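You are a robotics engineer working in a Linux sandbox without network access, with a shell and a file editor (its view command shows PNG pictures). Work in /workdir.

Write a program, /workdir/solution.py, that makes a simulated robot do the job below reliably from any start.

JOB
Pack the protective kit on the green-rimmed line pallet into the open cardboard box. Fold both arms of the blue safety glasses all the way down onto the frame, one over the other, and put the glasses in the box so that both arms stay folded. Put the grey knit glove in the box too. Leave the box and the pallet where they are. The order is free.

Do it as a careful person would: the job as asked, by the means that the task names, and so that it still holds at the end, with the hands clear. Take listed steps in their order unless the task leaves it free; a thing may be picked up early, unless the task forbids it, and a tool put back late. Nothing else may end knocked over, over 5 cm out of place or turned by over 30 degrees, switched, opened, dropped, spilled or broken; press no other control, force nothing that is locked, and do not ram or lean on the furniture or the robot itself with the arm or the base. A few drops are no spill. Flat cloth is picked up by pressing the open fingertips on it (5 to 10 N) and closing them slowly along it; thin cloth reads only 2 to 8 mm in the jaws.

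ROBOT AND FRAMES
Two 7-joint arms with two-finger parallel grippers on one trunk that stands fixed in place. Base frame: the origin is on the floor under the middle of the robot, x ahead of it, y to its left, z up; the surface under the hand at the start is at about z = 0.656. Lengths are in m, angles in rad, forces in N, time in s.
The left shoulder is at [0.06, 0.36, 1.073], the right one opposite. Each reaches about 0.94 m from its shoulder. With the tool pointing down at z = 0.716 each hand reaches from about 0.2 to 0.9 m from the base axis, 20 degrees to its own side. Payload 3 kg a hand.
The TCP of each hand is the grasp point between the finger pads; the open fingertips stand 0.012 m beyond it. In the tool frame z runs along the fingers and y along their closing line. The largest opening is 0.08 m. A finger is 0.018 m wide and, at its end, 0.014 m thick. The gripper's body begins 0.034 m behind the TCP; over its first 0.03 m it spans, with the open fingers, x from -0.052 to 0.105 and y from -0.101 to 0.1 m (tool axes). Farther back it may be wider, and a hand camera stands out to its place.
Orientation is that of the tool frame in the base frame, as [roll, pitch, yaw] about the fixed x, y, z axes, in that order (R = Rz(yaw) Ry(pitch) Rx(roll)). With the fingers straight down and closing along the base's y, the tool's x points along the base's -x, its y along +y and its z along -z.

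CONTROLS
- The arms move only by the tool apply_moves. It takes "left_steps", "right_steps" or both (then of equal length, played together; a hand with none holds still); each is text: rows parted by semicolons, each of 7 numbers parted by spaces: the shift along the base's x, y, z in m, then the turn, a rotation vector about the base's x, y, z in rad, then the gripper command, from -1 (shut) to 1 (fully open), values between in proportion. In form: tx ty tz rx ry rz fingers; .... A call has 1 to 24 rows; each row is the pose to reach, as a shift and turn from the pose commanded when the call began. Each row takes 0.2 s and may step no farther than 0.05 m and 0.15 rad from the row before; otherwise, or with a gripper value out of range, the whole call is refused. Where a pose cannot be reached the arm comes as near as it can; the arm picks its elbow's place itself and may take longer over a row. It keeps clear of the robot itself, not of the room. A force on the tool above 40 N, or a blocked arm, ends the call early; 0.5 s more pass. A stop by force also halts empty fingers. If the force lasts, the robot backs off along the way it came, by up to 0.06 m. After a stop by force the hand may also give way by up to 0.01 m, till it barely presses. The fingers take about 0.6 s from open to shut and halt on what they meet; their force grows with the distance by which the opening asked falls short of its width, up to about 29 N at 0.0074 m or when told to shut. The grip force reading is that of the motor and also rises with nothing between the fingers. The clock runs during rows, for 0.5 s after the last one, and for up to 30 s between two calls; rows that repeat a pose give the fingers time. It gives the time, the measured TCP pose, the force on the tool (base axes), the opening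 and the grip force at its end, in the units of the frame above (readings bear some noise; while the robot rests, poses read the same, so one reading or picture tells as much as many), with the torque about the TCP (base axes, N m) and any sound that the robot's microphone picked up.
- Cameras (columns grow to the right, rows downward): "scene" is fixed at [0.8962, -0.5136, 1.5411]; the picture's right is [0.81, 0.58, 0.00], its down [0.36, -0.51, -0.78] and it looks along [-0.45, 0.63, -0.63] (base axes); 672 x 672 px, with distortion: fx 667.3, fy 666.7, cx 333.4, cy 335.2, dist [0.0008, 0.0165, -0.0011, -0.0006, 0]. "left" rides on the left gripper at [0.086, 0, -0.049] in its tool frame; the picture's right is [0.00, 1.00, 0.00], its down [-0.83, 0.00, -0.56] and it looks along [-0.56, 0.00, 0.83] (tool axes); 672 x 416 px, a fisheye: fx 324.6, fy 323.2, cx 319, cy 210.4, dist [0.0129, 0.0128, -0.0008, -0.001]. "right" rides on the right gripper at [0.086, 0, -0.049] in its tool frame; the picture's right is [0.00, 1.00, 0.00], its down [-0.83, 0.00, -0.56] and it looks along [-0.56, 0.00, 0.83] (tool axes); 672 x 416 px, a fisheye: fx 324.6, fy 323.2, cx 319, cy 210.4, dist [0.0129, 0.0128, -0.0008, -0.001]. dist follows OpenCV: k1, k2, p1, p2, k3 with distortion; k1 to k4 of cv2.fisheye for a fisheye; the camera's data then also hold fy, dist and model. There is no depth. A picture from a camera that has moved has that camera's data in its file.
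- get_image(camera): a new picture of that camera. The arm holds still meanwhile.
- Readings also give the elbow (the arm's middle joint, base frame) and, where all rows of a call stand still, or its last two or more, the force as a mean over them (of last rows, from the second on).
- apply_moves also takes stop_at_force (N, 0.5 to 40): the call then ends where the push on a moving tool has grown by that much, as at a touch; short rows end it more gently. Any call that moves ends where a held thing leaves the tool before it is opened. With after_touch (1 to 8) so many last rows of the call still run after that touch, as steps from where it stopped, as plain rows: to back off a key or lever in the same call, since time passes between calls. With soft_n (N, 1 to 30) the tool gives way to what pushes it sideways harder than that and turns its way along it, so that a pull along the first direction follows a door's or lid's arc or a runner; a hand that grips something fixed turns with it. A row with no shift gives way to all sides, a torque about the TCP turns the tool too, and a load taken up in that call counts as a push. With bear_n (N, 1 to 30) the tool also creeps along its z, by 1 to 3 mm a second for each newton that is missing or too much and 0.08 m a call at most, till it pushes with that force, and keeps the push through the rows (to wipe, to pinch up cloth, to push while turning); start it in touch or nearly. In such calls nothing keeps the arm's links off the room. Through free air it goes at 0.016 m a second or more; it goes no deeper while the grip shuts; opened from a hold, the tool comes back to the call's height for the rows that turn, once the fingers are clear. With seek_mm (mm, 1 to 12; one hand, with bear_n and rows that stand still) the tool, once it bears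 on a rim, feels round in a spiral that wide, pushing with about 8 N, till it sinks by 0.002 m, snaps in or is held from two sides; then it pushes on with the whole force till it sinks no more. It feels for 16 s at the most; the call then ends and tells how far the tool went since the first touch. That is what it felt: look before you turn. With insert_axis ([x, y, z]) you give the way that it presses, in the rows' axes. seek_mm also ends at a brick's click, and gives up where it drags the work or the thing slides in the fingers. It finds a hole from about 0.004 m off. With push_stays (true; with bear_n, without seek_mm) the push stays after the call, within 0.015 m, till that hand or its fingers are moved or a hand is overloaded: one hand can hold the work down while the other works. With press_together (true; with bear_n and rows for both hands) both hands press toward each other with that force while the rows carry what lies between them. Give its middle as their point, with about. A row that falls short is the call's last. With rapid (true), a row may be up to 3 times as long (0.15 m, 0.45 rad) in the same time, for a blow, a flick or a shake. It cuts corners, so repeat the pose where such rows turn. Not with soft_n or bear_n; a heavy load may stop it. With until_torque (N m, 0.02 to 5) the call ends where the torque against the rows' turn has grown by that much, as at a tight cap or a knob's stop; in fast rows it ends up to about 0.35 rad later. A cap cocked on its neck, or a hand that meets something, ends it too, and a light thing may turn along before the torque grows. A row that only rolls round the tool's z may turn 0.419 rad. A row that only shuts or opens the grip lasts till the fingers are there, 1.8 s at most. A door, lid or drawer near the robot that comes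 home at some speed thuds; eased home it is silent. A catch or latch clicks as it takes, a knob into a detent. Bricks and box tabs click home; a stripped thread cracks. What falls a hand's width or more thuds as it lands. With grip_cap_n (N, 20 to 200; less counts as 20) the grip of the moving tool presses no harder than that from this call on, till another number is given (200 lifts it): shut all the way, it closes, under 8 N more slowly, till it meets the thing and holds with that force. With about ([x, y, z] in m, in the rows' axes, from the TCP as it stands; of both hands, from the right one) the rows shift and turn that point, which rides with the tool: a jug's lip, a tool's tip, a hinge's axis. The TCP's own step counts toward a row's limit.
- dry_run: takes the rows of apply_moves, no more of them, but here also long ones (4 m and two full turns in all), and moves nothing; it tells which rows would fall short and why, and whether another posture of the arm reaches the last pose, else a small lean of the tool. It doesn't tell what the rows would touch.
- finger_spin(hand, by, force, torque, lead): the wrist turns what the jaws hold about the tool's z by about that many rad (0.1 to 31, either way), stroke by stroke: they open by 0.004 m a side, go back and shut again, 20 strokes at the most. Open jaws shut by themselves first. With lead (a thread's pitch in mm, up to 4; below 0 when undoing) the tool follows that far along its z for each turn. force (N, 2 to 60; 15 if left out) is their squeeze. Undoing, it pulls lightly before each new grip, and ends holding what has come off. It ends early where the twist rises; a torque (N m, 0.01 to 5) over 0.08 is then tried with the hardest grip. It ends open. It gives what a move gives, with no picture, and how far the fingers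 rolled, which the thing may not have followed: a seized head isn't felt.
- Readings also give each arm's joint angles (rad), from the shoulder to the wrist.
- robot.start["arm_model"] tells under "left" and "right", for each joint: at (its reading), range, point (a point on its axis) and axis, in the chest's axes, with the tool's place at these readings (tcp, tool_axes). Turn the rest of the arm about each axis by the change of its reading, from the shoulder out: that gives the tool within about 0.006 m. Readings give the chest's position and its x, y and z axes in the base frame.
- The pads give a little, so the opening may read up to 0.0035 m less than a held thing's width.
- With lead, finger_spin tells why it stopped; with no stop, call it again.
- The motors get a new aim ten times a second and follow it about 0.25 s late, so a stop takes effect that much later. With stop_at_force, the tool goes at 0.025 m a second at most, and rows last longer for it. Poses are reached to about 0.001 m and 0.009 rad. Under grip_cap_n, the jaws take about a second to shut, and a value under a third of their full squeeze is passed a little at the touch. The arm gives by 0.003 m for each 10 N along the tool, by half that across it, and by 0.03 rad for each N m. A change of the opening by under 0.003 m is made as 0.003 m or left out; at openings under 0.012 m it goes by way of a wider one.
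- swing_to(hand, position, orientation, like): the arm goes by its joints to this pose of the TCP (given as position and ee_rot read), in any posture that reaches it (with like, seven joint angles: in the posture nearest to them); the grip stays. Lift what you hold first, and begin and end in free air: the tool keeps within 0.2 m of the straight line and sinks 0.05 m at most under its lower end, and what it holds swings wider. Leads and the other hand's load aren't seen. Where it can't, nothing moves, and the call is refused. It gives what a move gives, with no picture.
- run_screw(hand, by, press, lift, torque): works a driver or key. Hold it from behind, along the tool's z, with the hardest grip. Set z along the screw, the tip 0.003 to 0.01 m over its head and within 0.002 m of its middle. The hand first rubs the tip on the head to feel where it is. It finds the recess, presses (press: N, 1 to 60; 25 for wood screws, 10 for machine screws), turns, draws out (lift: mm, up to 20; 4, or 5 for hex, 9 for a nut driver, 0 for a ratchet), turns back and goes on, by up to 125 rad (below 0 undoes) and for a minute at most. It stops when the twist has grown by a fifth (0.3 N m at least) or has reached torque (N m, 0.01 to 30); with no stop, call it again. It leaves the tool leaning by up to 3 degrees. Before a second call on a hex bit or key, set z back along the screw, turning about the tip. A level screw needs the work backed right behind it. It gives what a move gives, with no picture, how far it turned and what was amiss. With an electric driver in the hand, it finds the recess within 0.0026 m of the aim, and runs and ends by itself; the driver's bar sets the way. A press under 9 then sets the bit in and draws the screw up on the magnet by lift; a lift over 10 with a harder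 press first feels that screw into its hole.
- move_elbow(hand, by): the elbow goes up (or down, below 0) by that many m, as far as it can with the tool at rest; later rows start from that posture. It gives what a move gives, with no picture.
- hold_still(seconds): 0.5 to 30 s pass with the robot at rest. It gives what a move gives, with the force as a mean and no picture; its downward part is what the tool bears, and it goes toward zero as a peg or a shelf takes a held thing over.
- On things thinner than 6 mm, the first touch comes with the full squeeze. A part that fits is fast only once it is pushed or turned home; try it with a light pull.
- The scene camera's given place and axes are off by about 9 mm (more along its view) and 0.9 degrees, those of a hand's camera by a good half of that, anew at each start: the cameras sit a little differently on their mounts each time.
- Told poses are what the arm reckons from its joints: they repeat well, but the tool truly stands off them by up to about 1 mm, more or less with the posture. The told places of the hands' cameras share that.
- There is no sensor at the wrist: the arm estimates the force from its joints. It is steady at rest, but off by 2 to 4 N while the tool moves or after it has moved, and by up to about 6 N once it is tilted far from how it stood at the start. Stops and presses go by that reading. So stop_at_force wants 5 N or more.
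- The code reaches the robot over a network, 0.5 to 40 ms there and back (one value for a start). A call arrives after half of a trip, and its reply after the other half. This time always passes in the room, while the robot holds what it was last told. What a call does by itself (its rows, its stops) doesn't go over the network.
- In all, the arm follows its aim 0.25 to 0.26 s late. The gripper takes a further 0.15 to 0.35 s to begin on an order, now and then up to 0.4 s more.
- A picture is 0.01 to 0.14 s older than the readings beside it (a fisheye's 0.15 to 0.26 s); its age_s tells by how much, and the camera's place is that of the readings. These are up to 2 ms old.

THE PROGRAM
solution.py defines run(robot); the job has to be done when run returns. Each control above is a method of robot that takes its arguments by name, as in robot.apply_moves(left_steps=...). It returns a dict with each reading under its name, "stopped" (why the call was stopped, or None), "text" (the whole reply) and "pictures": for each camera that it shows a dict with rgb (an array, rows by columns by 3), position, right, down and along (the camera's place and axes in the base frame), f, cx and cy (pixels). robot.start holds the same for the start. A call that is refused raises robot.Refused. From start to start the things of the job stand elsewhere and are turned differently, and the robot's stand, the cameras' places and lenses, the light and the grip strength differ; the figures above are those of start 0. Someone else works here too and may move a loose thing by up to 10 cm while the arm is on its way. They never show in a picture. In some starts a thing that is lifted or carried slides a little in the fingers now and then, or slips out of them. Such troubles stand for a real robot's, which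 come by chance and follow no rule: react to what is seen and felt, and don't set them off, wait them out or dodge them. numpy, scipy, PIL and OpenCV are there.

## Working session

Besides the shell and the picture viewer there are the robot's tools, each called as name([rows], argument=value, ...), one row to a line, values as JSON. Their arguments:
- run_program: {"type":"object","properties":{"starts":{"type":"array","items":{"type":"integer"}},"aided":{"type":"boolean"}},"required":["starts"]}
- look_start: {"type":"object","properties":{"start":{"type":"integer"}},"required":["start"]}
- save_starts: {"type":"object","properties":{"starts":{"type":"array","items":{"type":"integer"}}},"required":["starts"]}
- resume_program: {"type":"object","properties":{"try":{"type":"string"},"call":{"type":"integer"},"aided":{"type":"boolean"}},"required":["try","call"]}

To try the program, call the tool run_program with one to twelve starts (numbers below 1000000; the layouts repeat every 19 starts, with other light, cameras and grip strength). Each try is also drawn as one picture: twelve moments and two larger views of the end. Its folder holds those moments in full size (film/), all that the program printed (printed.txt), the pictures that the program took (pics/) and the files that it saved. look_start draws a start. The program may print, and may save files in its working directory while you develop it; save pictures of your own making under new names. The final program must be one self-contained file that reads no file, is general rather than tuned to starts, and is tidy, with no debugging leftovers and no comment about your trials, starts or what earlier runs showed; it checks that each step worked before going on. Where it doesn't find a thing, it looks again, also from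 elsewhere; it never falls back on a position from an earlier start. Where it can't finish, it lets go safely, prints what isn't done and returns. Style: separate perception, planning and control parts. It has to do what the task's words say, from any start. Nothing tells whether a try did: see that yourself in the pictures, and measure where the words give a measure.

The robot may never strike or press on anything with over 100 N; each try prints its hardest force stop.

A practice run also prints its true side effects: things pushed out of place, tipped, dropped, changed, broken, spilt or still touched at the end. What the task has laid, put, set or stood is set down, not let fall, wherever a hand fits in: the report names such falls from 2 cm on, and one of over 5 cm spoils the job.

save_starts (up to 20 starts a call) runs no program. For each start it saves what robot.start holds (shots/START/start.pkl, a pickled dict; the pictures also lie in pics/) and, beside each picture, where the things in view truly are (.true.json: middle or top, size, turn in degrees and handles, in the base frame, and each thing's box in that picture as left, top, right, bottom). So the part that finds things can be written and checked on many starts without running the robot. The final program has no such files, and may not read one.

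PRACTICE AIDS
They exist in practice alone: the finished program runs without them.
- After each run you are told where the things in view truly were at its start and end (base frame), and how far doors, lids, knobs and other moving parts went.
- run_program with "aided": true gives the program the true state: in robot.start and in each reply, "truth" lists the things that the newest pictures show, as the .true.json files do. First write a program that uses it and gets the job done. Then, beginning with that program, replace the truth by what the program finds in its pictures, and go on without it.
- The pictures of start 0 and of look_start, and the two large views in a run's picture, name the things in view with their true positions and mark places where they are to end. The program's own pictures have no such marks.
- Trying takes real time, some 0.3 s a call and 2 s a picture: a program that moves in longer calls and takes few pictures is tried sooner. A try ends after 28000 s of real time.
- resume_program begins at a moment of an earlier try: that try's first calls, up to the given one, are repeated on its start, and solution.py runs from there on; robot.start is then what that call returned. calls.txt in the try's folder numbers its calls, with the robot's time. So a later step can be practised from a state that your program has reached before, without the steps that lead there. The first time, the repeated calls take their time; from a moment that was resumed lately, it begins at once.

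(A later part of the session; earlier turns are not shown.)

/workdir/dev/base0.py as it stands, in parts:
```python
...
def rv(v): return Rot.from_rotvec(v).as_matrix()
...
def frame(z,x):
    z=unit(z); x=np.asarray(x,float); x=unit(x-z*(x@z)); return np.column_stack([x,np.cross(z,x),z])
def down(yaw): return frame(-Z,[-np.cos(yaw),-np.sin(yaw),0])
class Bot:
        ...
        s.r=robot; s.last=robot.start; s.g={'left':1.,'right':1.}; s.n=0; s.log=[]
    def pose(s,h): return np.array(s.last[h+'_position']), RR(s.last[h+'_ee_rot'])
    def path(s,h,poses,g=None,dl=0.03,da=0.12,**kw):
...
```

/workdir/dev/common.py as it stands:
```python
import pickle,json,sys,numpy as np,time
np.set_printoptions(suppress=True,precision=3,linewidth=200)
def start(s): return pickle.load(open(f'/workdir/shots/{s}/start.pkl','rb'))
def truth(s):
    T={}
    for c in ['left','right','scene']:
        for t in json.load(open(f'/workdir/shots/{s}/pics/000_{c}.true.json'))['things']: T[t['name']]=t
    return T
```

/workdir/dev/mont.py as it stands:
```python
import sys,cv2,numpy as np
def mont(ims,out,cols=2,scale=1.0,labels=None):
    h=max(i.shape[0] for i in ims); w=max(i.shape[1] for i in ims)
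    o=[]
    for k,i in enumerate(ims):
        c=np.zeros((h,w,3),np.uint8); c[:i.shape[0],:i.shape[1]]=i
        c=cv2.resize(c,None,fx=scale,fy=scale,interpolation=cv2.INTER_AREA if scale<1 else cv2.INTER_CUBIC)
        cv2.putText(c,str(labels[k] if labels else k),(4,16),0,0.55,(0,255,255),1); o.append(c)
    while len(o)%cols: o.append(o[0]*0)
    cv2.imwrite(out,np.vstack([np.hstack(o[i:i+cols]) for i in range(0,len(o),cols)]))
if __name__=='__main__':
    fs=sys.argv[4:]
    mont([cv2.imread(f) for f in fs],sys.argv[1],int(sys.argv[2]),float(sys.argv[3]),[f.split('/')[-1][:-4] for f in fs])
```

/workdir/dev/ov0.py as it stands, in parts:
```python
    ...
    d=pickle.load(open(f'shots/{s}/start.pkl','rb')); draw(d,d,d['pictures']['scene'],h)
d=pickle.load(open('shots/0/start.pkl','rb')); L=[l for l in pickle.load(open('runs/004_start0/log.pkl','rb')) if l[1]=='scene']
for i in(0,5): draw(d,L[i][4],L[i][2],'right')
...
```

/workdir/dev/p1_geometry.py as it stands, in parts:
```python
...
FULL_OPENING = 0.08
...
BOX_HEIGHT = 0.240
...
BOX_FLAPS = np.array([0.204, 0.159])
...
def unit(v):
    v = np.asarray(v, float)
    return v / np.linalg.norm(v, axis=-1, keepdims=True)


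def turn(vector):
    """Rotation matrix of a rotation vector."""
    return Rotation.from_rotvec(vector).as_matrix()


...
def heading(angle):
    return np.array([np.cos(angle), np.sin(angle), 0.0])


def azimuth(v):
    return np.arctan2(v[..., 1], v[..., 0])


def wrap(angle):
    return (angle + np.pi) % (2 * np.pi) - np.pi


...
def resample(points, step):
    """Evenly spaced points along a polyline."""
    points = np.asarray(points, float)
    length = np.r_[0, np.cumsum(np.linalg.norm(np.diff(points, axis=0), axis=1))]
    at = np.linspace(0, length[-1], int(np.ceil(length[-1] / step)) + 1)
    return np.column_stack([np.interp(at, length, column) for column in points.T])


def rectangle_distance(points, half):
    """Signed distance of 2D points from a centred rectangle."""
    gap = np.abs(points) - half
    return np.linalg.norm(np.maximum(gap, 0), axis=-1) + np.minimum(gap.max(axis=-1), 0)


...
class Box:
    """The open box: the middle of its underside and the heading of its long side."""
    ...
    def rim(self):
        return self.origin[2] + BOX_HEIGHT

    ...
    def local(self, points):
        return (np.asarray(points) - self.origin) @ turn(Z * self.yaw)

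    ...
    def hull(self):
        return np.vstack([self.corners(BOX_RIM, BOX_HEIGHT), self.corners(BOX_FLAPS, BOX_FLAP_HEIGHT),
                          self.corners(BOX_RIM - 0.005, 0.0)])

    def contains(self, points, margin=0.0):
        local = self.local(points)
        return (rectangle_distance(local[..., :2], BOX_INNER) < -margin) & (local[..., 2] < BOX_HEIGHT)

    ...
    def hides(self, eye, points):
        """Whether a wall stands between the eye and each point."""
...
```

View /workdir/tmp/a.png

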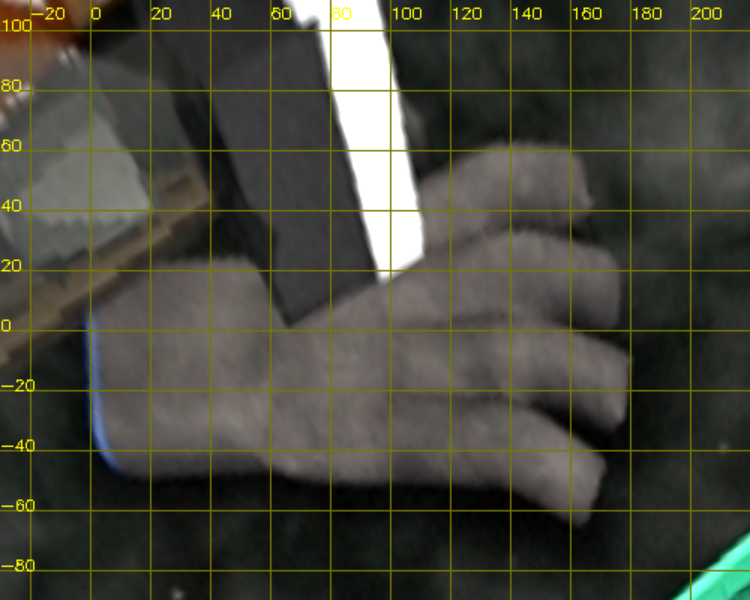

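```bash
cd /workdir; python3 - <<'EOF'
import pickle,sys,numpy as np,cv2
sys.path.insert(0,'dev')
from base0 import *
def proj(p,P):
    q=(P-p['position'])@np.column_stack([p['right'],p['down'],p['along']])
    r=np.hypot(q[...,0],q[...,1]); th=np.arctan2(r,q[...,2]); k=p['dist']
    td=th*(1+k[0]*th**2+k[1]*th**4+k[2]*th**6+k[3]*th**8)
    return (p['cx']+p['f']*td*q[...,0]/r).astype('f4'),(p['cy']+p['fy']*td*q[...,1]/r).astype('f4')
out=[]
for f,i,y in(('006_start1',7,-0.153),('004_start0',4,-0.099)):
    p=[l for l in pickle.load(open(f'runs/{f}/log.pkl','rb')) if l[1]=='right'][i][2]
    c=np.array([0.688-0.0755,y+0.0555,0.737]); G=rv(Z*np.radians(-41))
    a,b=np.meshgrid(np.arange(-.03,.22,.0005),np.arange(.11,-.09,-.0005))
    im=cv2.remap(p['rgb'],*proj(p,np.stack([a,b,a*0],-1)@G.T+c),1)[:,:,::-1].copy()
    im=cv2.convertScaleAbs(im,alpha=1.6)
    for k in range(0,500,40): cv2.line(im,(k+20,0),(k+20,400),(0,120,120),1); cv2.putText(im,str((k+20)//2-30),(k+20,12),0,.35,(0,255,255))
    for k in range(20,400,40): cv2.line(im,(0,k),(500,k),(0,120,120),1); cv2.putText(im,str(110-k//2),(0,k),0,.35,(0,255,255))
    out.append(cv2.resize(im,None,fx=1.3,fy=1.3))
cv2.imwrite('tmp/a.png',np.hstack(out))
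EOF
```

```text
(no output)
```

View /workdir/tmp/a.png

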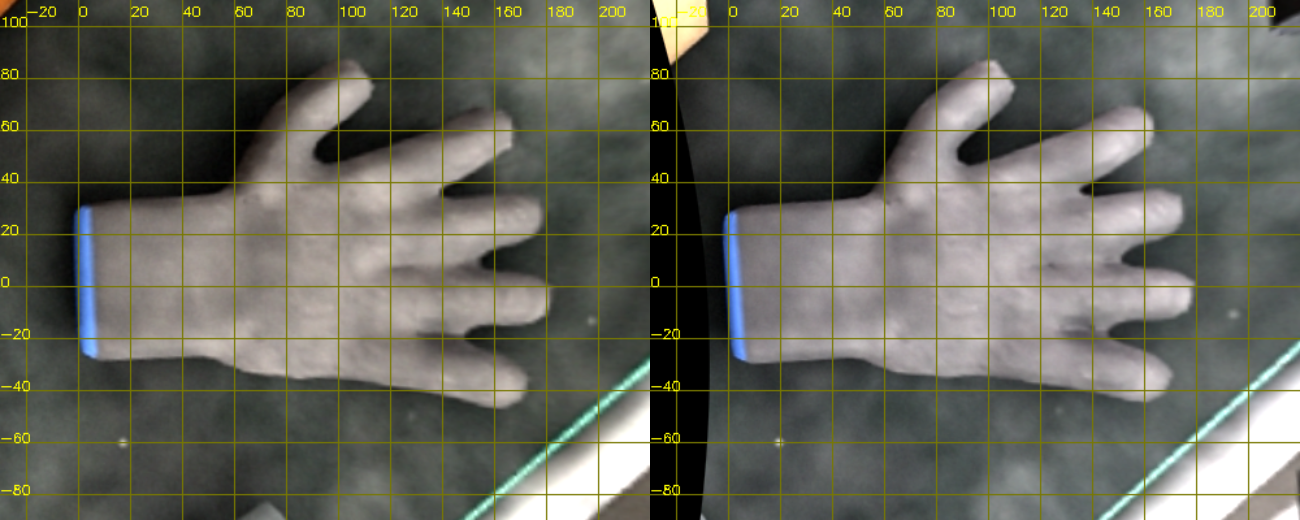

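```bash
cd /workdir
cat > dev/p2a_view.py <<'EOF'


# ======================================================================================
# Perception: cameras, colour masks, and model fits for the box, glasses, glove and pallet
# ======================================================================================

class View:
    """One picture with its camera. `mount` is the camera's estimated error: shift, then turn."""

    def __init__(self, camera, picture, mounts, opening=FULL_OPENING):
        self.camera, self.mounts, self.opening = camera, mounts, opening
        self.rgb = np.asarray(picture["rgb"])
        self.told_position = np.array(picture["position"], float)
        self.told_axes = Rotation.from_matrix(
            np.column_stack([picture["right"], picture["down"], picture["along"]])).as_matrix()
        self.matrix = np.array([[picture["f"], 0, picture["cx"]], [0, picture["fy"], picture["cy"]], [0, 0, 1.0]])
        self.dist = np.array(picture["dist"], float)
        self.fisheye = picture["model"] == "fisheye"

    def pose(self, mount=None):
        mount = self.mounts[self.camera] if mount is None else mount
        return self.told_position + self.told_axes @ mount[:3], self.told_axes @ turn(mount[3:])

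    @property
    def eye(self):
        return self.pose()[0]

    def project(self, points):
        eye, axes = self.pose()
        x, y, z = np.moveaxis((np.asarray(points) - eye) @ axes, -1, 0)
        k = self.dist
        if self.fisheye:
            radius = np.hypot(x, y) + 1e-12
            angle = np.minimum(np.arctan2(radius, z), 1.6)
            scale = angle * np.polyval([k[3], k[2], k[1], k[0], 1], angle ** 2) / radius
            x, y = x * scale, y * scale
        else:
            x, y = np.clip(x / np.maximum(z, 1e-3), -2, 2), np.clip(y / np.maximum(z, 1e-3), -2, 2)
            square = x * x + y * y
            scale = np.polyval([k[4], k[1], k[0], 1], square)
            x, y = (x * scale + 2 * k[2] * x * y + k[3] * (square + 2 * x * x),
                    y * scale + 2 * k[3] * x * y + k[2] * (square + 2 * y * y))
        return np.stack([x, y], axis=-1) * self.matrix.diagonal()[:2] + self.matrix[:2, 2]

    def bearings(self, pixels):
        """Unit rays through these pixels, in the camera's own axes."""
        pixels = np.asarray(pixels, float).reshape(-1, 1, 2)
        if not len(pixels):
            return np.zeros((0, 3))
        undistort = cv2.fisheye.undistortPoints if self.fisheye else cv2.undistortPoints
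        flat = undistort(pixels, self.matrix, self.dist).reshape(-1, 2)
        return unit(np.column_stack([flat, np.ones(len(flat))]))

    def rays(self, pixels):
        return self.bearings(pixels) @ self.pose()[1].T

    def on_plane(self, pixels, height):
        """Where the pixels' rays meet a level plane; far away for those that never do."""
        rays = self.rays(pixels)
        return self.eye + rays * ((height - self.eye[2]) / np.minimum(rays[:, 2], -1e-3))[:, None]

    def usable(self, pixels):
        """Whether the pixels lie in the picture, and not on the hand that carries the camera."""
        x, y = np.moveaxis(pixels, -1, 0)
        rows, columns = self.rgb.shape[:2]
        inside = (x > 3) & (x < columns - 4) & (y > 3) & (y < rows - 4)
        if not self.fisheye:
            return inside
        x, y = (x - self.matrix[0, 2]) / self.matrix[0, 0], (y - self.matrix[1, 2]) / self.matrix[1, 1]
        return inside & clear_of_hand(x, y, self.opening)

    def sample(self, image, points):
        """The image's values where the points show."""
        x, y = np.moveaxis(np.rint(self.project(points)).astype(int), -1, 0)
        return image[np.clip(y, 0, image.shape[0] - 1), np.clip(x, 0, image.shape[1] - 1)]

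    def sees(self, points, box=None):
        seen = self.usable(self.project(points))
        return seen if box is None else seen & ~box.hides(self.eye, points)


def clear_of_hand(x, y, opening):
    """Whether a hand camera has a free view at these angles to the right and down."""
    gap = np.arctan(opening / 2 / 0.1) - 0.10
    on_finger = (y > 0.19) & (np.abs(x) > gap) & (np.abs(x) < gap + 0.34 + 1.1 * (y - 0.19))
    return (np.hypot(x, y) < 1.02) & (y < 0.50) & ~on_finger


def hue_saturation_value(view):
    hsv = cv2.cvtColor(view.rgb.astype(np.float32) / 255, cv2.COLOR_RGB2HSV)
    return hsv[..., 0], hsv[..., 1], hsv[..., 2]


def closed(mask, size=3):
    return cv2.morphologyEx(mask.astype(np.uint8), cv2.MORPH_CLOSE, np.ones((size, size), np.uint8)) > 0


def pixels_of(mask):
    return np.argwhere(mask)[:, ::-1].astype(float)


def thinned(rows, count):
    """At most `count` of the rows, spread over all of them."""
    return rows[np.random.default_rng(0).permutation(len(rows))[:count]]


def frame_mask(view):
    """The deep blue of the glasses."""
    hue, saturation, value = hue_saturation_value(view)
    return closed((hue > 227) & (hue < 258) & (saturation > 0.45) & (saturation * value > 0.11))


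def cuff_mask(view):
    """The lighter blue of the glove's hem."""
    hue, saturation, value = hue_saturation_value(view)
    return (hue > 205) & (hue < 227) & (saturation > 0.42) & (saturation * value > 0.09)


def rim_mask(view):
    """The green of the pallet's rim."""
    hue, saturation, value = hue_saturation_value(view)
    return (hue > 135) & (hue < 180) & (saturation > 0.35) & (value > 0.25)


def cardboard_mask(view):
    hue, saturation, value = hue_saturation_value(view)
    return closed((hue > 18) & (hue < 58) & (saturation > 0.20) & (saturation * value > 0.04), 5)


def ray_offsets(eye, rays, starts, ends):
    """Each ray's signed distance from the nearest segment, and that segment's index."""
    start, span = starts - eye, ends - starts
    start_along, span_along = rays @ start.T, rays @ span.T
    product_across = (start * span).sum(axis=1) - start_along * span_along
    span_across = (span * span).sum(axis=1) - span_along ** 2
    share = np.clip(-product_across / (span_across + 1e-12), 0, 1)
    square = (start * start).sum(axis=1) - start_along ** 2 + 2 * share * product_across + share ** 2 * span_across
    nearest = square.argmin(axis=1)
    side = np.sign((rays * np.cross(start, span)[nearest]).sum(axis=1))
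    return side * np.sqrt(np.maximum(square[np.arange(len(rays)), nearest], 0)), nearest
EOF
cat > dev/fit1.py <<'EOF'
from common import *
from mont import mont
exec(open('dev/p1_geometry.py').read()+open('dev/p2a_view.py').read())
np.set_printoptions(precision=4)
M={'right':np.zeros(6)}
V=[View('right',l[2],M) for l in pickle.load(open('runs/002_start0/log.pkl','rb'))]
B=[v.bearings(thinned(pixels_of(frame_mask(v)),1500)) for v in V]
us=np.array([0,.02,.038,.05,.06,.067,.0715]); rs=np.array([0,.035,.07,.088,.1,.115])
x0=np.r_[np.zeros(6),.485,-.143,np.radians(73),0.72, .003,.003,.006,.012,.02,.031,.041, .0195,.0715, np.zeros(6),[0,0,0,-.003,-.01,-.021],0.004]
def model(x):
    half=np.c_[np.r_[us[:-1],x[18]],us*0+x[17],np.r_[x[10:16],0.041]]; L=[np.vstack([half[::-1]*[-1,1,1],half[1:]])]
    for sg in(-1,1): L.append(np.c_[sg*(0.072+x[19:25]),0.019+sg*x[31]+x[25:31],0.041+rs])
    return [l@turn(Z*x[8]).T+[x[6],x[7],x[9]] for l in L]
def res(x):
    L=model(x); a=np.vstack([l[:-1] for l in L]); b=np.vstack([l[1:] for l in L]); r=[]
    for v,be in zip(V,B):
        e,ax=v.pose(x[:6]); r.append(ray_offsets(e,be@ax.T,a,b)[0]*1000)
    return np.r_[np.concatenate(r),x[:3]*300,x[3:6]*100,(x[9]-.72)*1e5,x[25]*1e5,(x[16]-.041)*1e3]
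s=least_squares(res,x0,loss='soft_l1',f_scale=3,x_scale=0.01,max_nfev=40); x=s.x
print('mount',x[:6],'pose',x[6:10],np.degrees(x[8]),'\nbrow',x[10:16],x[17:19],'\ndu',x[19:25],'dv',x[25:31],x[31],np.percentile(np.abs(s.fun),[50,90,97]))
M['right']=x[:6]; ims=[]
for v in [V[i] for i in(0,3,4,5)]:
    im=v.rgb[:,:,::-1].copy(); m=frame_mask(v); im[m]=im[m]//2+[100,0,60]; im[cuff_mask(v)]=[255,255,0]
    yy,xx=np.mgrid[:416,:672]; u=v.usable(np.stack([xx,yy],-1)); im[~u]=im[~u]//2+[0,40,0]
    for l in model(x):
        for p in v.project(resample(l,0.002)): cv2.circle(im,tuple(np.rint(p).astype(int)),0,(0,255,255),-1)
    ims.append(im)
mont(ims,'tmp/a.png')
EOF
python3 dev/fit1.py
```

```text
mount [-0. -0.  0.  0. -0. -0.] pose [ 0.485  -0.143   1.2741  0.72  ] 73.0000016533737 
brow [ 0.0011 -0.0048  0.006   0.0051  0.0164  0.0241] [0.0195 0.0733] 
du [-0.0029  0.0014 -0.0007 -0.0023 -0.0057 -0.0101] dv [ 0.      0.0002 -0.0008 -0.0051 -0.0161 -0.0359] 0.004618103217858052 [1.5389 3.7518 5.0613]
```

View /workdir/tmp/a.png

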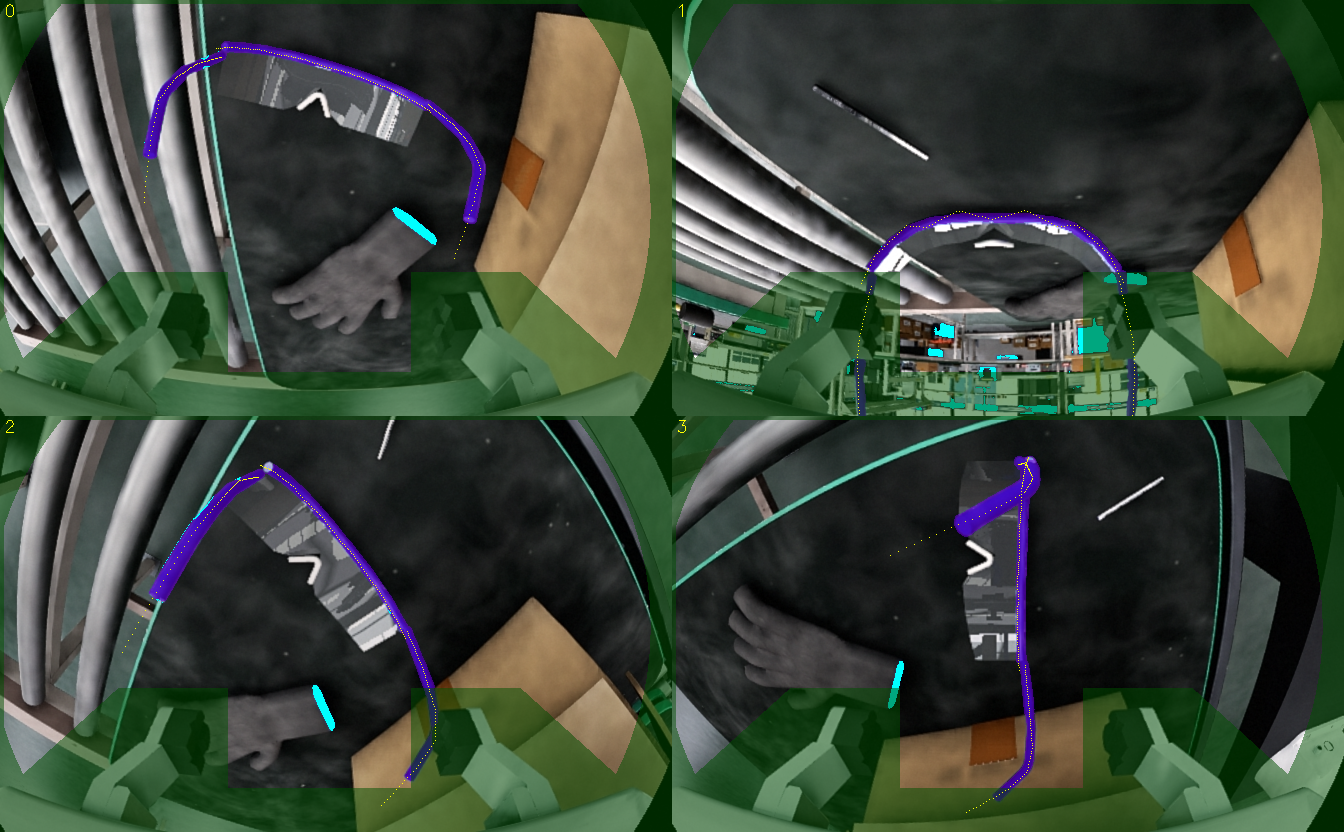

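```bash
cd /workdir; python3 - <<'EOF'
s=open('dev/p2a_view.py').read()
s=s.replace('''    side = np.sign((rays * np.cross(start, span)[nearest]).sum(axis=1))
    return side * np.sqrt(''','''    return np.sqrt(''').replace("Each ray's signed distance","Each ray's distance")
s=s.replace("gap = np.arctan(opening / 2 / 0.1) - 0.10","gap = np.arctan(opening / 2 / 0.1) - 0.08").replace("(y > 0.19) & (np.abs(x) > gap) & (np.abs(x) < gap + 0.34 + 1.1 * (y - 0.19))","(y > 0.19) & (np.abs(x) > gap) & (np.abs(x) < gap + 0.30 + 0.9 * (y - 0.19))")
open('dev/p2a_view.py','w').write(s)
s=open('dev/fit1.py').read()
s=s.replace("rs=np.array([0,.035,.07,.088,.1,.115])","rs=np.array([0,.035,.07,.085,.098,.112])").replace("(x[16]-.041)*1e3]","(x[16]-.041)*1e3]")
s=s[:s.index("M['right']=x[:6]")]+'''
L=model(x); a=np.vstack([l[:-1] for l in L]); b=np.vstack([l[1:] for l in L])
for v,be in zip(V,B):
    e,ax=v.pose(x[:6]); rays=be@ax.T; out=[]
    for l in L[1:]:
        d=unit(l[-1]-l[-2]); P=l[-2]+np.arange(0,0.03,0.0005)[:,None]*d
        M['right']=x[:6]; on=v.sample(frame_mask(v),P); out.append(0.0005*np.argmin(on) if v.sees(P).all() else -1)
    print(out,np.linalg.norm(l[-1]-l[-2]).round(4),end=' | ')
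'''
open('dev/fit1.py','w').write(s)
EOF
python3 dev/fit1.py
```

```text
mount [-0.0014  0.0079 -0.0015  0.0203  0.0082 -0.0063] pose [ 0.4849 -0.1421  1.2906  0.72  ] 73.94467546715798 
brow [0.0052 0.005  0.0076 0.0146 0.0226 0.0355] [0.0204 0.0739] 
du [-0.0036 -0.0021 -0.0021 -0.0034 -0.0056 -0.0096] dv [-0.     -0.0005 -0.0016 -0.0035 -0.0096 -0.0232] 0.00328602019414816 [1.3702 2.8276 3.475 ]
[np.float64(0.0225), np.float64(0.0225)] 0.0199 | [-1, -1] 0.0199 | [-1, -1] 0.0199 | [-1, -1] 0.0199 | [np.float64(0.02), -1] 0.0199 | [np.float64(0.021500000000000002), -1] 0.0199 | [-1, -1] 0.0199 | [-1, np.float64(0.02)] 0.0199 | 
```

```bash
cd /workdir
cat > dev/p1b_things.py <<'EOF'


# The glasses' own frame: u runs from the left hinge to the right one, v from the lens's
# lower edge to the brow bar, and w from the front of the lens towards the ears.
LEFT_ARM, RIGHT_ARM = 0, 1
HINGES = np.array([[-0.072, 0.0155, 0.041], [0.072, 0.0225, 0.041]])
FOLD_STOP = np.radians(88)
ROD_RADIUS = 0.0035
HALF_BROW = np.array([[0.020, 0.020, 0.005], [0.038, 0.020, 0.0076], [0.050, 0.020, 0.0143],
                      [0.060, 0.020, 0.0235], [0.067, 0.020, 0.0345], [0.0695, 0.020, 0.041]])
BROW = np.vstack([HALF_BROW[::-1] * [-1, 1, 1], HALF_BROW])
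LENS_EDGES = np.vstack([BROW * [1, 0, 1] + [0, v, -0.005] for v in (-0.0225, 0.0225)])
# One arm, as (distance from the hinge, bend inward, bend along v).
ARM_SHAPE = np.array([[0.0, 0.003, 0.0], [0.035, 0.002, -0.0005], [0.070, 0.002, -0.0016],
                      [0.085, 0.0034, -0.0035], [0.098, 0.0056, -0.0096], [0.113, 0.0098, -0.024]])

# The glove's own frame: x runs from the middle of the hem to the fingers, y to the thumb.
GLOVE_OUTLINE = 0.001 * np.array([
    (0, 29), (57, 30), (65, 38), (73, 58), (85, 71), (104, 81), (110, 79), (114, 71), (101, 60), (91, 47),
    (98, 42), (127, 51), (155, 60), (166, 58), (166, 46), (139, 31), (166, 28), (177, 21), (175, 12),
    (153, 2), (174, -4), (180, -12), (175, -20), (145, -25), (166, -41), (168, -50), (158, -53),
    (128, -45), (98, -40), (68, -37), (51, -30), (1, -29)])
GLOVE_THICKNESS = 0.028
GLOVE_HEM_HEIGHT = 0.016


@dataclass
class Thing:
    """A loose thing's pose."""
    origin: np.ndarray
    axes: np.ndarray

    def world(self, points):
        return np.asarray(points) @ self.axes.T + self.origin

    @property
    def yaw(self):
        return azimuth(self.axes[:, 0])


@dataclass
class Glasses(Thing):
    folds: np.ndarray = field(default_factory=lambda: np.zeros(2))

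    @staticmethod
    def arm_axes(arm, fold):
        """Rows: along the arm, inward from it, and along its hinge, in the glasses' frame."""
        side = np.sign(HINGES[arm, 0])
        return np.array([[-side * np.sin(fold), 0, np.cos(fold)], [-side * np.cos(fold), 0, -np.sin(fold)], Y])

    def arm(self, arm, fold=None):
        fold = self.folds[arm] if fold is None else fold
        return self.world(HINGES[arm] + ARM_SHAPE @ self.arm_axes(arm, fold))

    def rods(self):
        """The blue parts as polylines: left arm, right arm, brow bar."""
        return [self.arm(LEFT_ARM), self.arm(RIGHT_ARM), self.world(BROW)]

    def points(self):
        return np.vstack([resample(rod, 0.008) for rod in self.rods()] + [self.world(LENS_EDGES)])

    @property
    def middle(self):
        return self.world([0, 0, 0.025])

    @property
    def lowest(self):
        arms = np.vstack([self.arm(LEFT_ARM), self.arm(RIGHT_ARM)])
        return min(self.world(LENS_EDGES)[:, 2].min(), arms[:, 2].min() - ROD_RADIUS)

    @property
    def lens_down(self):
        return self.axes[2, 2] > 0.9


@dataclass
class Glove(Thing):
    thumb: int = 1      # +1 with the thumb on the left of the fingers' direction, else -1

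    def outline(self):
        flat = resample(np.vstack([GLOVE_OUTLINE, GLOVE_OUTLINE[:1]]), 0.012)
        return np.column_stack([flat[:, 0], flat[:, 1] * self.thumb, np.full(len(flat), GLOVE_HEM_HEIGHT)])

    def points(self):
        palm = [(x, y, GLOVE_THICKNESS) for x in np.arange(0.01, 0.16, 0.02) for y in (-0.015, 0.015)]
        return self.world(np.vstack([self.outline(), palm]))

    @property
    def middle(self):
        return self.world([0.085, 0.005 * self.thumb, GLOVE_HEM_HEIGHT])
EOF
cat > dev/p2b_find.py <<'EOF'


def softened(residuals, scale):
    """Residuals whose squares grow only slowly beyond `scale`, so that strays count little."""
    return np.sign(residuals) * scale * np.sqrt(np.log1p((residuals / scale) ** 2))


def within_reach(points):
    return (points[..., 0] > 0.18) & (np.hypot(points[..., 0], points[..., 1]) < 1.15)


def densest_spot(points, radius):
    """The middle of the largest cluster of points, or None if there are hardly any."""
    points = thinned(points[within_reach(points)], 1500)
    if len(points) < 8:
        return None
    members = max(cKDTree(points).query_ball_point(points, radius), key=len)
    return points[members].mean(axis=0) if len(members) >= 8 else None


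def spot_colour(views, mask_of, height, radius):
    """Roughly where most of a colour lies on a level plane."""
    return densest_spot(np.vstack([v.on_plane(pixels_of(mask_of(v)), height) for v in views]), radius)


# ---- the box ----

def box_outline(view, near):
    """Pixels on the outline of the patches of cardboard that lie around the place `near`."""
    count, labels, stats, middles = cv2.connectedComponentsWithStats(cardboard_mask(view).astype(np.uint8))
    off = np.linalg.norm(view.on_plane(middles, near[2]) - near, axis=1)
    patches = [i for i in range(1, count) if stats[i, cv2.CC_STAT_AREA] > 1200 and off[i] < 0.4]
    contours, _ = cv2.findContours(np.isin(labels, patches).astype(np.uint8), cv2.RETR_EXTERNAL,
                                   cv2.CHAIN_APPROX_NONE)
    pixels = np.vstack([c[:, 0] for c in contours] + [np.zeros((0, 2))])
    return pixels[view.usable(pixels)][::4]


def silhouette_gaps(box, eye, rays):
    """How far each ray passes outside the box's silhouette, measured level with the rim."""
    def level(directions):
        return directions[:, :2] * ((box.rim - eye[2]) / np.minimum(directions[:, 2], -1e-3))[:, None]
    corners = level(box.hull() - eye)
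    corners = corners[cv2.convexHull(corners.astype(np.float32), returnPoints=False)[:, 0]]
    edges = unit(np.roll(corners, -1, axis=0) - corners)
    outward = np.column_stack([edges[:, 1], -edges[:, 0]])
    return (level(rays) @ outward.T - (corners * outward).sum(axis=1)).max(axis=1)


def fit_box(views, near, table, tolerance):
    """The box standing on `table` whose silhouette best fits the views, or None."""
    above = np.array([near[0], near[1], table + 0.6 * BOX_HEIGHT])
    sights = [(v.eye, v.rays(box_outline(v, above))) for v in views if v.eye[2] > table + BOX_HEIGHT + 0.05]
    sights = [(eye, rays) for eye, rays in sights if len(rays) > 30]
    if not sights:
        return None

    def as_box(x):
        return Box(np.array([x[0], x[1], table]), x[2])

    def gaps(x):
        return np.concatenate([silhouette_gaps(as_box(x), eye, rays) for eye, rays in sights])

    fits = []
    for yaw in np.arange(6) * np.pi / 6:
        x = np.array([near[0], near[1], yaw])
        for scale in (0.05, 0.015, tolerance):
            fit = least_squares(lambda x: softened(gaps(x), scale), x, x_scale=[0.01, 0.01, 0.05], max_nfev=20)
            x = fit.x
        fits.append(fit)
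    x = min(fits, key=lambda fit: fit.cost).x
    return as_box(x) if np.mean(np.abs(gaps(x)) < 2 * tolerance) > 0.4 else None


# ---- the glasses ----

MOUNT_SPREAD = np.array([0.005] * 3 + [0.01] * 3)
RESTING_WAYS = [turn(X * angle) for angle in (0, np.pi / 2, -np.pi / 2, np.pi)]


def frame_bearings(view, near, count=350):
    """Bearings of the deep blue pixels whose rays pass close to the place `near`."""
    bearings = view.bearings(pixels_of(frame_mask(view)))
    eye, axes = view.pose()
    toward = (near - eye) @ axes
    close = (np.linalg.norm(np.cross(bearings, toward), axis=1) < 0.19) & (bearings @ toward > 0)
    return thinned(bearings[close], count)


def rod_offsets(glasses, eye, rays):
    rods = glasses.rods()
    return ray_offsets(eye, rays, np.vstack([rod[:-1] for rod in rods]), np.vstack([rod[1:] for rod in rods]))


def fit_glasses(views, guess, support, support_spread=0.002, calibrate=(), scales=(0.015, 0.004)):
    """Refine the glasses' pose and folds. Also fits the mounts of the cameras in `calibrate`.

    Returns the glasses and the fitted mounts.
    """
    sights = [(view, frame_bearings(view, guess.middle)) for view in views]
    sights = [(view, bearings) for view, bearings in sights if len(bearings) > 20]

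    def unpack(x):
        mounts = {camera: x[8 + 6 * i:14 + 6 * i] for i, camera in enumerate(calibrate)}
        return Glasses(guess.origin + x[:3], turn(x[3:6]) @ guess.axes, x[6:8]), mounts

    def residuals(x, scale):
        glasses, mounts = unpack(x)
        parts = [softened(np.r_[(glasses.lowest - support) / support_spread, x[3:5] / 0.02], 1.5),
                 x[:3] / 0.05, (x[6:8] - guess.folds) / 1.0]
        parts += [mount / MOUNT_SPREAD for mount in mounts.values()]
        for view, bearings in sights:
            eye, axes = view.pose(mounts.get(view.camera))
            offsets = rod_offsets(glasses, eye, bearings @ axes.T)
            parts.append(softened(offsets, scale) * 4000 / np.sqrt(len(offsets)))
        return np.concatenate(parts)

    x = np.concatenate([np.zeros(6), np.clip(guess.folds, 0, FOLD_STOP)] + [views[0].mounts[c] for c in calibrate])
    low, high = np.full(len(x), -np.inf), np.full(len(x), np.inf)
    low[6:8], high[6:8] = -0.04, FOLD_STOP + 0.04
    size = np.r_[[0.005] * 3, [0.05] * 5, np.tile(MOUNT_SPREAD, len(calibrate))]
    for scale in scales:
        x = least_squares(residuals, x, bounds=(low, high), x_scale=size, args=(scale,), max_nfev=25, ftol=1e-4).x
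    return unpack(x)


def glasses_match(view, glasses, box, slack=0.002):
    """From 0 to 1: how well the blue in the view and the modelled rods cover each other.

    None if the view shows too little of the place to tell.
    """
    points = np.vstack([resample(rod, 0.004) for rod in glasses.rods()])
    points = points[view.sees(points, box)]
    if len(points) < 20:
        return None
    rays = frame_bearings(view, glasses.middle) @ view.pose()[1].T
    if len(rays) < 10:
        return 0.0
    explained = np.mean(rod_offsets(glasses, view.eye, rays) < ROD_RADIUS + slack + 0.001)
    to_blue = cv2.distanceTransform((~frame_mask(view)).astype(np.uint8), cv2.DIST_L2, 3)
    pixel = np.linalg.norm(points - view.eye, axis=1) / view.matrix[0, 0]
    return min(explained, np.mean(view.sample(to_blue, points) * pixel <= slack))


def guess_glasses(view, near, support, count):
    """The likeliest poses of glasses that rest on `support` around the place `near`."""
    rays = frame_bearings(view, near, 80) @ view.pose()[1].T
    if len(rays) < 20:
        return []
    sight, guesses = rays.mean(axis=0), []
    for way, folds in product(RESTING_WAYS, product((0, FOLD_STOP / 2, FOLD_STOP), repeat=2)):
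        shape = Glasses(np.zeros(3), way, np.array(folds))
        points = np.vstack([resample(rod, 0.01) for rod in shape.rods()])
        scored = []
        for yaw in np.arange(24) * np.pi / 12:
            spin = turn(Z * yaw)
            origin = np.array([*view.eye[:2], support - shape.lowest])
            for _ in range(3):
                offsets = points @ spin.T + origin - view.eye
                seen = unit(offsets)
                mean = np.average(seen, axis=0, weights=np.linalg.norm(offsets, axis=1) ** -2.0)
                origin = origin + offsets[:, 2].mean() * (sight / sight[2] - mean / mean[2])
            apart = np.sqrt(np.maximum(2 - 2 * rays @ unit(points @ spin.T + origin - view.eye).T, 0))
            scored.append((apart.min(axis=0).mean() + apart.min(axis=1).mean(),
                           Glasses(origin, spin @ way, shape.folds)))
        guesses += sorted(scored, key=lambda pair: pair[0])[:2]
    return [glasses for _, glasses in sorted(guesses, key=lambda pair: pair[0])[:count]]


def worst_match(views, glasses, box, slack=0.002):
    matches = [glasses_match(view, glasses, box, slack) for view in views]
    return min((m for m in matches if m is not None), default=0.0)


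def search_glasses(views, near, support, box, support_spread=0.002, slack=0.002):
    """Find the glasses around `near`, however they lie. Returns them and their match."""
    best = None, 0.0
    for guess in guess_glasses(views[-1], near, support, 10):
        glasses, _ = fit_glasses(views, guess, support, support_spread)
        match = worst_match(views, glasses, box, slack)
        if match > best[1] + 0.01:
            best = glasses, match
    return best


# ---- the glove ----

def glove_probes():
    """Points just inside the glove's outline and points just outside it, in its own frame."""
    grid = np.array(list(product(np.arange(-0.014, 0.195, 0.003), np.arange(-0.068, 0.097, 0.003))))
    outline = (GLOVE_OUTLINE * 1000).astype(np.float32)
    depth = np.array([cv2.pointPolygonTest(outline, tuple(p * 1000), True) for p in grid])
    beyond_hem = grid[:, 0] > 0.009
    return grid[(depth > 0.5) & (depth < 8) & beyond_hem], grid[(depth < -0.5) & (depth > -8) & beyond_hem]


GLOVE_INSIDE, GLOVE_OUTSIDE = glove_probes()


def find_hems(view, height):
    """Patches of the hem's blue that have the hem's length, as (middle, direction) on a plane."""
    count, labels = cv2.connectedComponents(closed(cuff_mask(view) & ~frame_mask(view), 5).astype(np.uint8))
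    hems = []
    for label in np.flatnonzero(np.bincount(labels.ravel(), minlength=count) >= 15)[1:]:
        points = view.on_plane(pixels_of(labels == label), height)
        middle = points.mean(axis=0)
        along = np.linalg.svd(points - middle, full_matrices=False)[2][0]
        if within_reach(middle) and 0.035 < np.ptp(points @ along) < 0.085:
            hems.append((middle, along))
    return hems


def knit_likeness(view, sample):
    """For each pixel, from 0 to 1, how like the colour at the points `sample` it is."""
    logs = np.log(cv2.GaussianBlur(view.rgb.astype(np.float32), (0, 0), 0.8) + 4)
    difference = logs - np.median(view.sample(logs, sample), axis=0)
    brightness = difference.mean(axis=2)
    tint = np.linalg.norm(difference - brightness[..., None], axis=2)
    return np.exp(-(brightness / 0.5) ** 2 - (tint / 0.13) ** 2)


def fit_glove(view, hem, yaw, thumb, support, box):
    """Lay the glove's outline on the view, starting from its hem. Returns it and its contrast."""
    def spread(x, flat):
        flat = np.column_stack([flat[:, 0], flat[:, 1] * thumb, np.zeros(len(flat))])
        return flat @ turn(Z * x[2]).T + [x[0], x[1], hem[2]]

    x = np.array([*(hem - 0.003 * heading(yaw))[:2], yaw])
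    likeness = knit_likeness(view, spread(x, np.array(list(product((0.02, 0.04, 0.06, 0.08), (-0.012, 0, 0.012))))))
    inside, outside = (flat[view.sees(spread(x, flat), box)] for flat in (GLOVE_INSIDE, GLOVE_OUTSIDE))
    if len(inside) < 0.4 * len(GLOVE_INSIDE) or len(outside) < 0.4 * len(GLOVE_OUTSIDE):
        return None, 0.0

    def contrast(x):
        return view.sample(likeness, spread(x, inside)).mean() - view.sample(likeness, spread(x, outside)).mean()

    def merit(x):
        return contrast(x) - 0.02 * (np.linalg.norm(x[:2] + 0.003 * heading(x[2])[:2] - hem[:2]) / 0.004) ** 2

    for size in (0.004, 0.004, 0.002, 0.001):
        x = max((x + np.array(step) * [size, size, 15 * size] for step in product((-1, 0, 1), repeat=3)), key=merit)
    return Glove(np.array([x[0], x[1], support]), turn(Z * x[2]), thumb), contrast(x)


def find_glove(view, table, box):
    """The glove lying flat on the pallet or on the box's floor, or None."""
    best = None, 0.2
    for support, in_box in ((table, False), (box.floor, True)):
        for hem, along in find_hems(view, support + GLOVE_HEM_HEIGHT):
            if box.contains(hem) != in_box or box.hides(view.eye, hem):
                continue
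            for side, thumb in product((-1, 1), repeat=2):
                found = fit_glove(view, hem, azimuth(along) + side * np.pi / 2, thumb, support, box)
                best = max(best, found, key=lambda pair: pair[1])
    return best[0]


# ---- the pallet ----

class BareTop:
    """A map of the pallet's top that tells how far a place is from anything on it or its rim."""
    CELL = 0.003

    def __init__(self, views, table, box, carried, others):
        """`carried` are the points of the thing to be moved, `others` those of the other things."""
        self.corner = carried.mean(axis=0)[:2] - 0.54
        steps = np.arange(360) * self.CELL
        cells = np.stack(np.meshgrid(self.corner[0] + steps, self.corner[1] + steps, [table], indexing="ij"), -1)[:, :, 0]
        bare = np.zeros(cells.shape[:2], bool)
        for view in views:
            seen = view.sees(cells, box) & (np.linalg.norm(cells - view.eye, axis=-1) < 0.62)
            behind = self._behind(view, carried)
            seen &= ~view.sample(behind, cells)
            bare[seen] = ~view.sample(self._clutter(view), cells)[seen]
        below = cKDTree(carried[:, :2]).query(cells[..., :2])[0] < 0.02
        bare |= below & self._under(carried, cells)
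        bare &= rectangle_distance(box.local(cells)[..., :2], BOX_FLAPS) > 0
        if len(others):
            bare &= cKDTree(others[:, :2]).query(cells[..., :2])[0] > 0.012
        room = cv2.distanceTransform(bare.astype(np.uint8), cv2.DIST_L2, 5) * self.CELL
        _, labels = cv2.connectedComponents((room > 0.015).astype(np.uint8))
        beside_box = rectangle_distance(box.local(cells)[..., :2], BOX_FLAPS) < 0.15
        self.room = room * (labels == np.bincount(labels[beside_box & (labels > 0)], minlength=2)[1:].argmax() + 1)

    def at(self, points):
        i, j = np.moveaxis(np.clip(np.rint((points[..., :2] - self.corner) / self.CELL).astype(int), 0, 359), -1, 0)
        return self.room[i, j]
EOF
python3 - <<'EOF'
s=open('dev/p2a_view.py').read()
s=s.replace('''    nearest = square.argmin(axis=1)
    return np.sqrt(np.maximum(square[np.arange(len(rays)), nearest], 0)), nearest''','''    return np.sqrt(np.maximum(square.min(axis=1), 0))''').replace("nearest segment, and that segment's index.","nearest of the segments.")
open('dev/p2a_view.py','w').write(s)
EOF
cat > dev/t_start.py <<'EOF'
from common import *
from mont import mont
exec(''.join(open(f'dev/{f}.py').read() for f in('p1_geometry','p1b_things','p2a_view','p2b_find')))
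for s in (map(int,sys.argv[1:]) if sys.argv[1:] else range(19)):
    d=start(s); T=truth(s); M={c:np.zeros(6) for c in d['pictures']}; V=[View(c,p,M) for c,p in d['pictures'].items()]
    t0=time.time(); near=spot_colour(V,cardboard_mask,0.72+0.15,0.25); box=fit_box(V,near,0.72,0.008); t1=time.time()
    c=T['open carton']; g=spot_colour(V,frame_mask,0.76,0.09)
    out=[]
    for v in V:
        gl=find_glove(v,0.72,box)
        out.append(None if gl is None else (((gl.origin-T['knit glove']['centre'])[:2]+[.0755,-.0555])*1000).round().tolist()+[round(np.degrees(gl.yaw)),gl.thumb])
    print(s,'box',((box.origin[:2]-c['top'][:2])*1000).round(),round(np.degrees(wrap(2*(box.yaw-np.radians(c['yaw'])))/2),1),'gl',((g-T['safety glasses']['centre'])[:2]*1000).round(),out,'%.1f %.1f'%(t1-t0,time.time()-t1))
EOF
python3 dev/t_start.py
```

```text
0 box [7. 8.] 1.2 gl [-18.   4.] [[-0.0, 3.0, -39, 1], [-4.0, -4.0, -38, 1], [-3.0, 2.0, -38, 1]] 0.5 0.5
1 box [-1.  2.] 1.4 gl [-6. 24.] [None, [-1.0, -4.0, -39, 1], [-5.0, -8.0, -39, 1]] 0.3 0.5
2 box [3. 7.] -2.1 gl [ 9. -7.] [[-1.0, 18.0, -41, 1], [3.0, -1.0, -37, 1], [-4.0, -2.0, -41, 1]] 0.4 0.5
3 box [-6. -4.] 0.9 gl [-3. 12.] [[-4.0, -2.0, -43, 1], [-8.0, -8.0, -39, 1], None] 0.3 0.4
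4 box [-12. -19.] -8.6 gl [14. 37.] [[-15.0, 1.0, -40, 1], [-3.0, -6.0, -38, 1], [-9.0, -7.0, -41, 1]] 0.6 0.5
5 box [-21.  -1.] 0.5 gl [  7. -16.] [[-14.0, 21.0, -39, 1], [-0.0, -18.0, -37, 1], None] 0.4 0.4Traceback (most recent call last):
  File "/workdir/dev/t_start.py", line 10, in <module>
    gl=find_glove(v,0.72,box)
  File "<string>", line 605, in find_glove
AttributeError: 'NoneType' object has no attribute 'floor'
```

```bash
cd /workdir; cat > dev/t_mask.py <<'EOF'
from common import *
from mont import mont
exec(''.join(open(f'dev/{f}.py').read() for f in('p1_geometry','p1b_things','p2a_view','p2b_find')))
ims=[]
for s in map(int,sys.argv[1:]):
    d=start(s); T=truth(s); M={c:np.zeros(6) for c in d['pictures']}; V=[View(c,p,M) for c,p in d['pictures'].items()]
    c=T['open carton']; box=Box(np.array([*c['top'][:2],0.72]),np.radians(c['yaw']))
    for v in V:
        im=v.rgb[:,:,::-1].copy(); m=cardboard_mask(v); im[m]=im[m]//2+[100,0,60]
        for p in box_outline(v,box.origin+Z*0.15): cv2.circle(im,tuple(np.rint(p).astype(int)),1,(0,255,255),-1)
        for p in v.project(box.hull()): cv2.circle(im,tuple(np.rint(p).astype(int)),3,(0,0,255),-1)
        ims.append(im if v.fisheye else cv2.resize(im,(416,416),interpolation=cv2.INTER_AREA))
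mont(ims,'tmp/a.png',3,0.7)
EOF
python3 dev/t_mask.py 4 6 16
```

```text
(no output)
```

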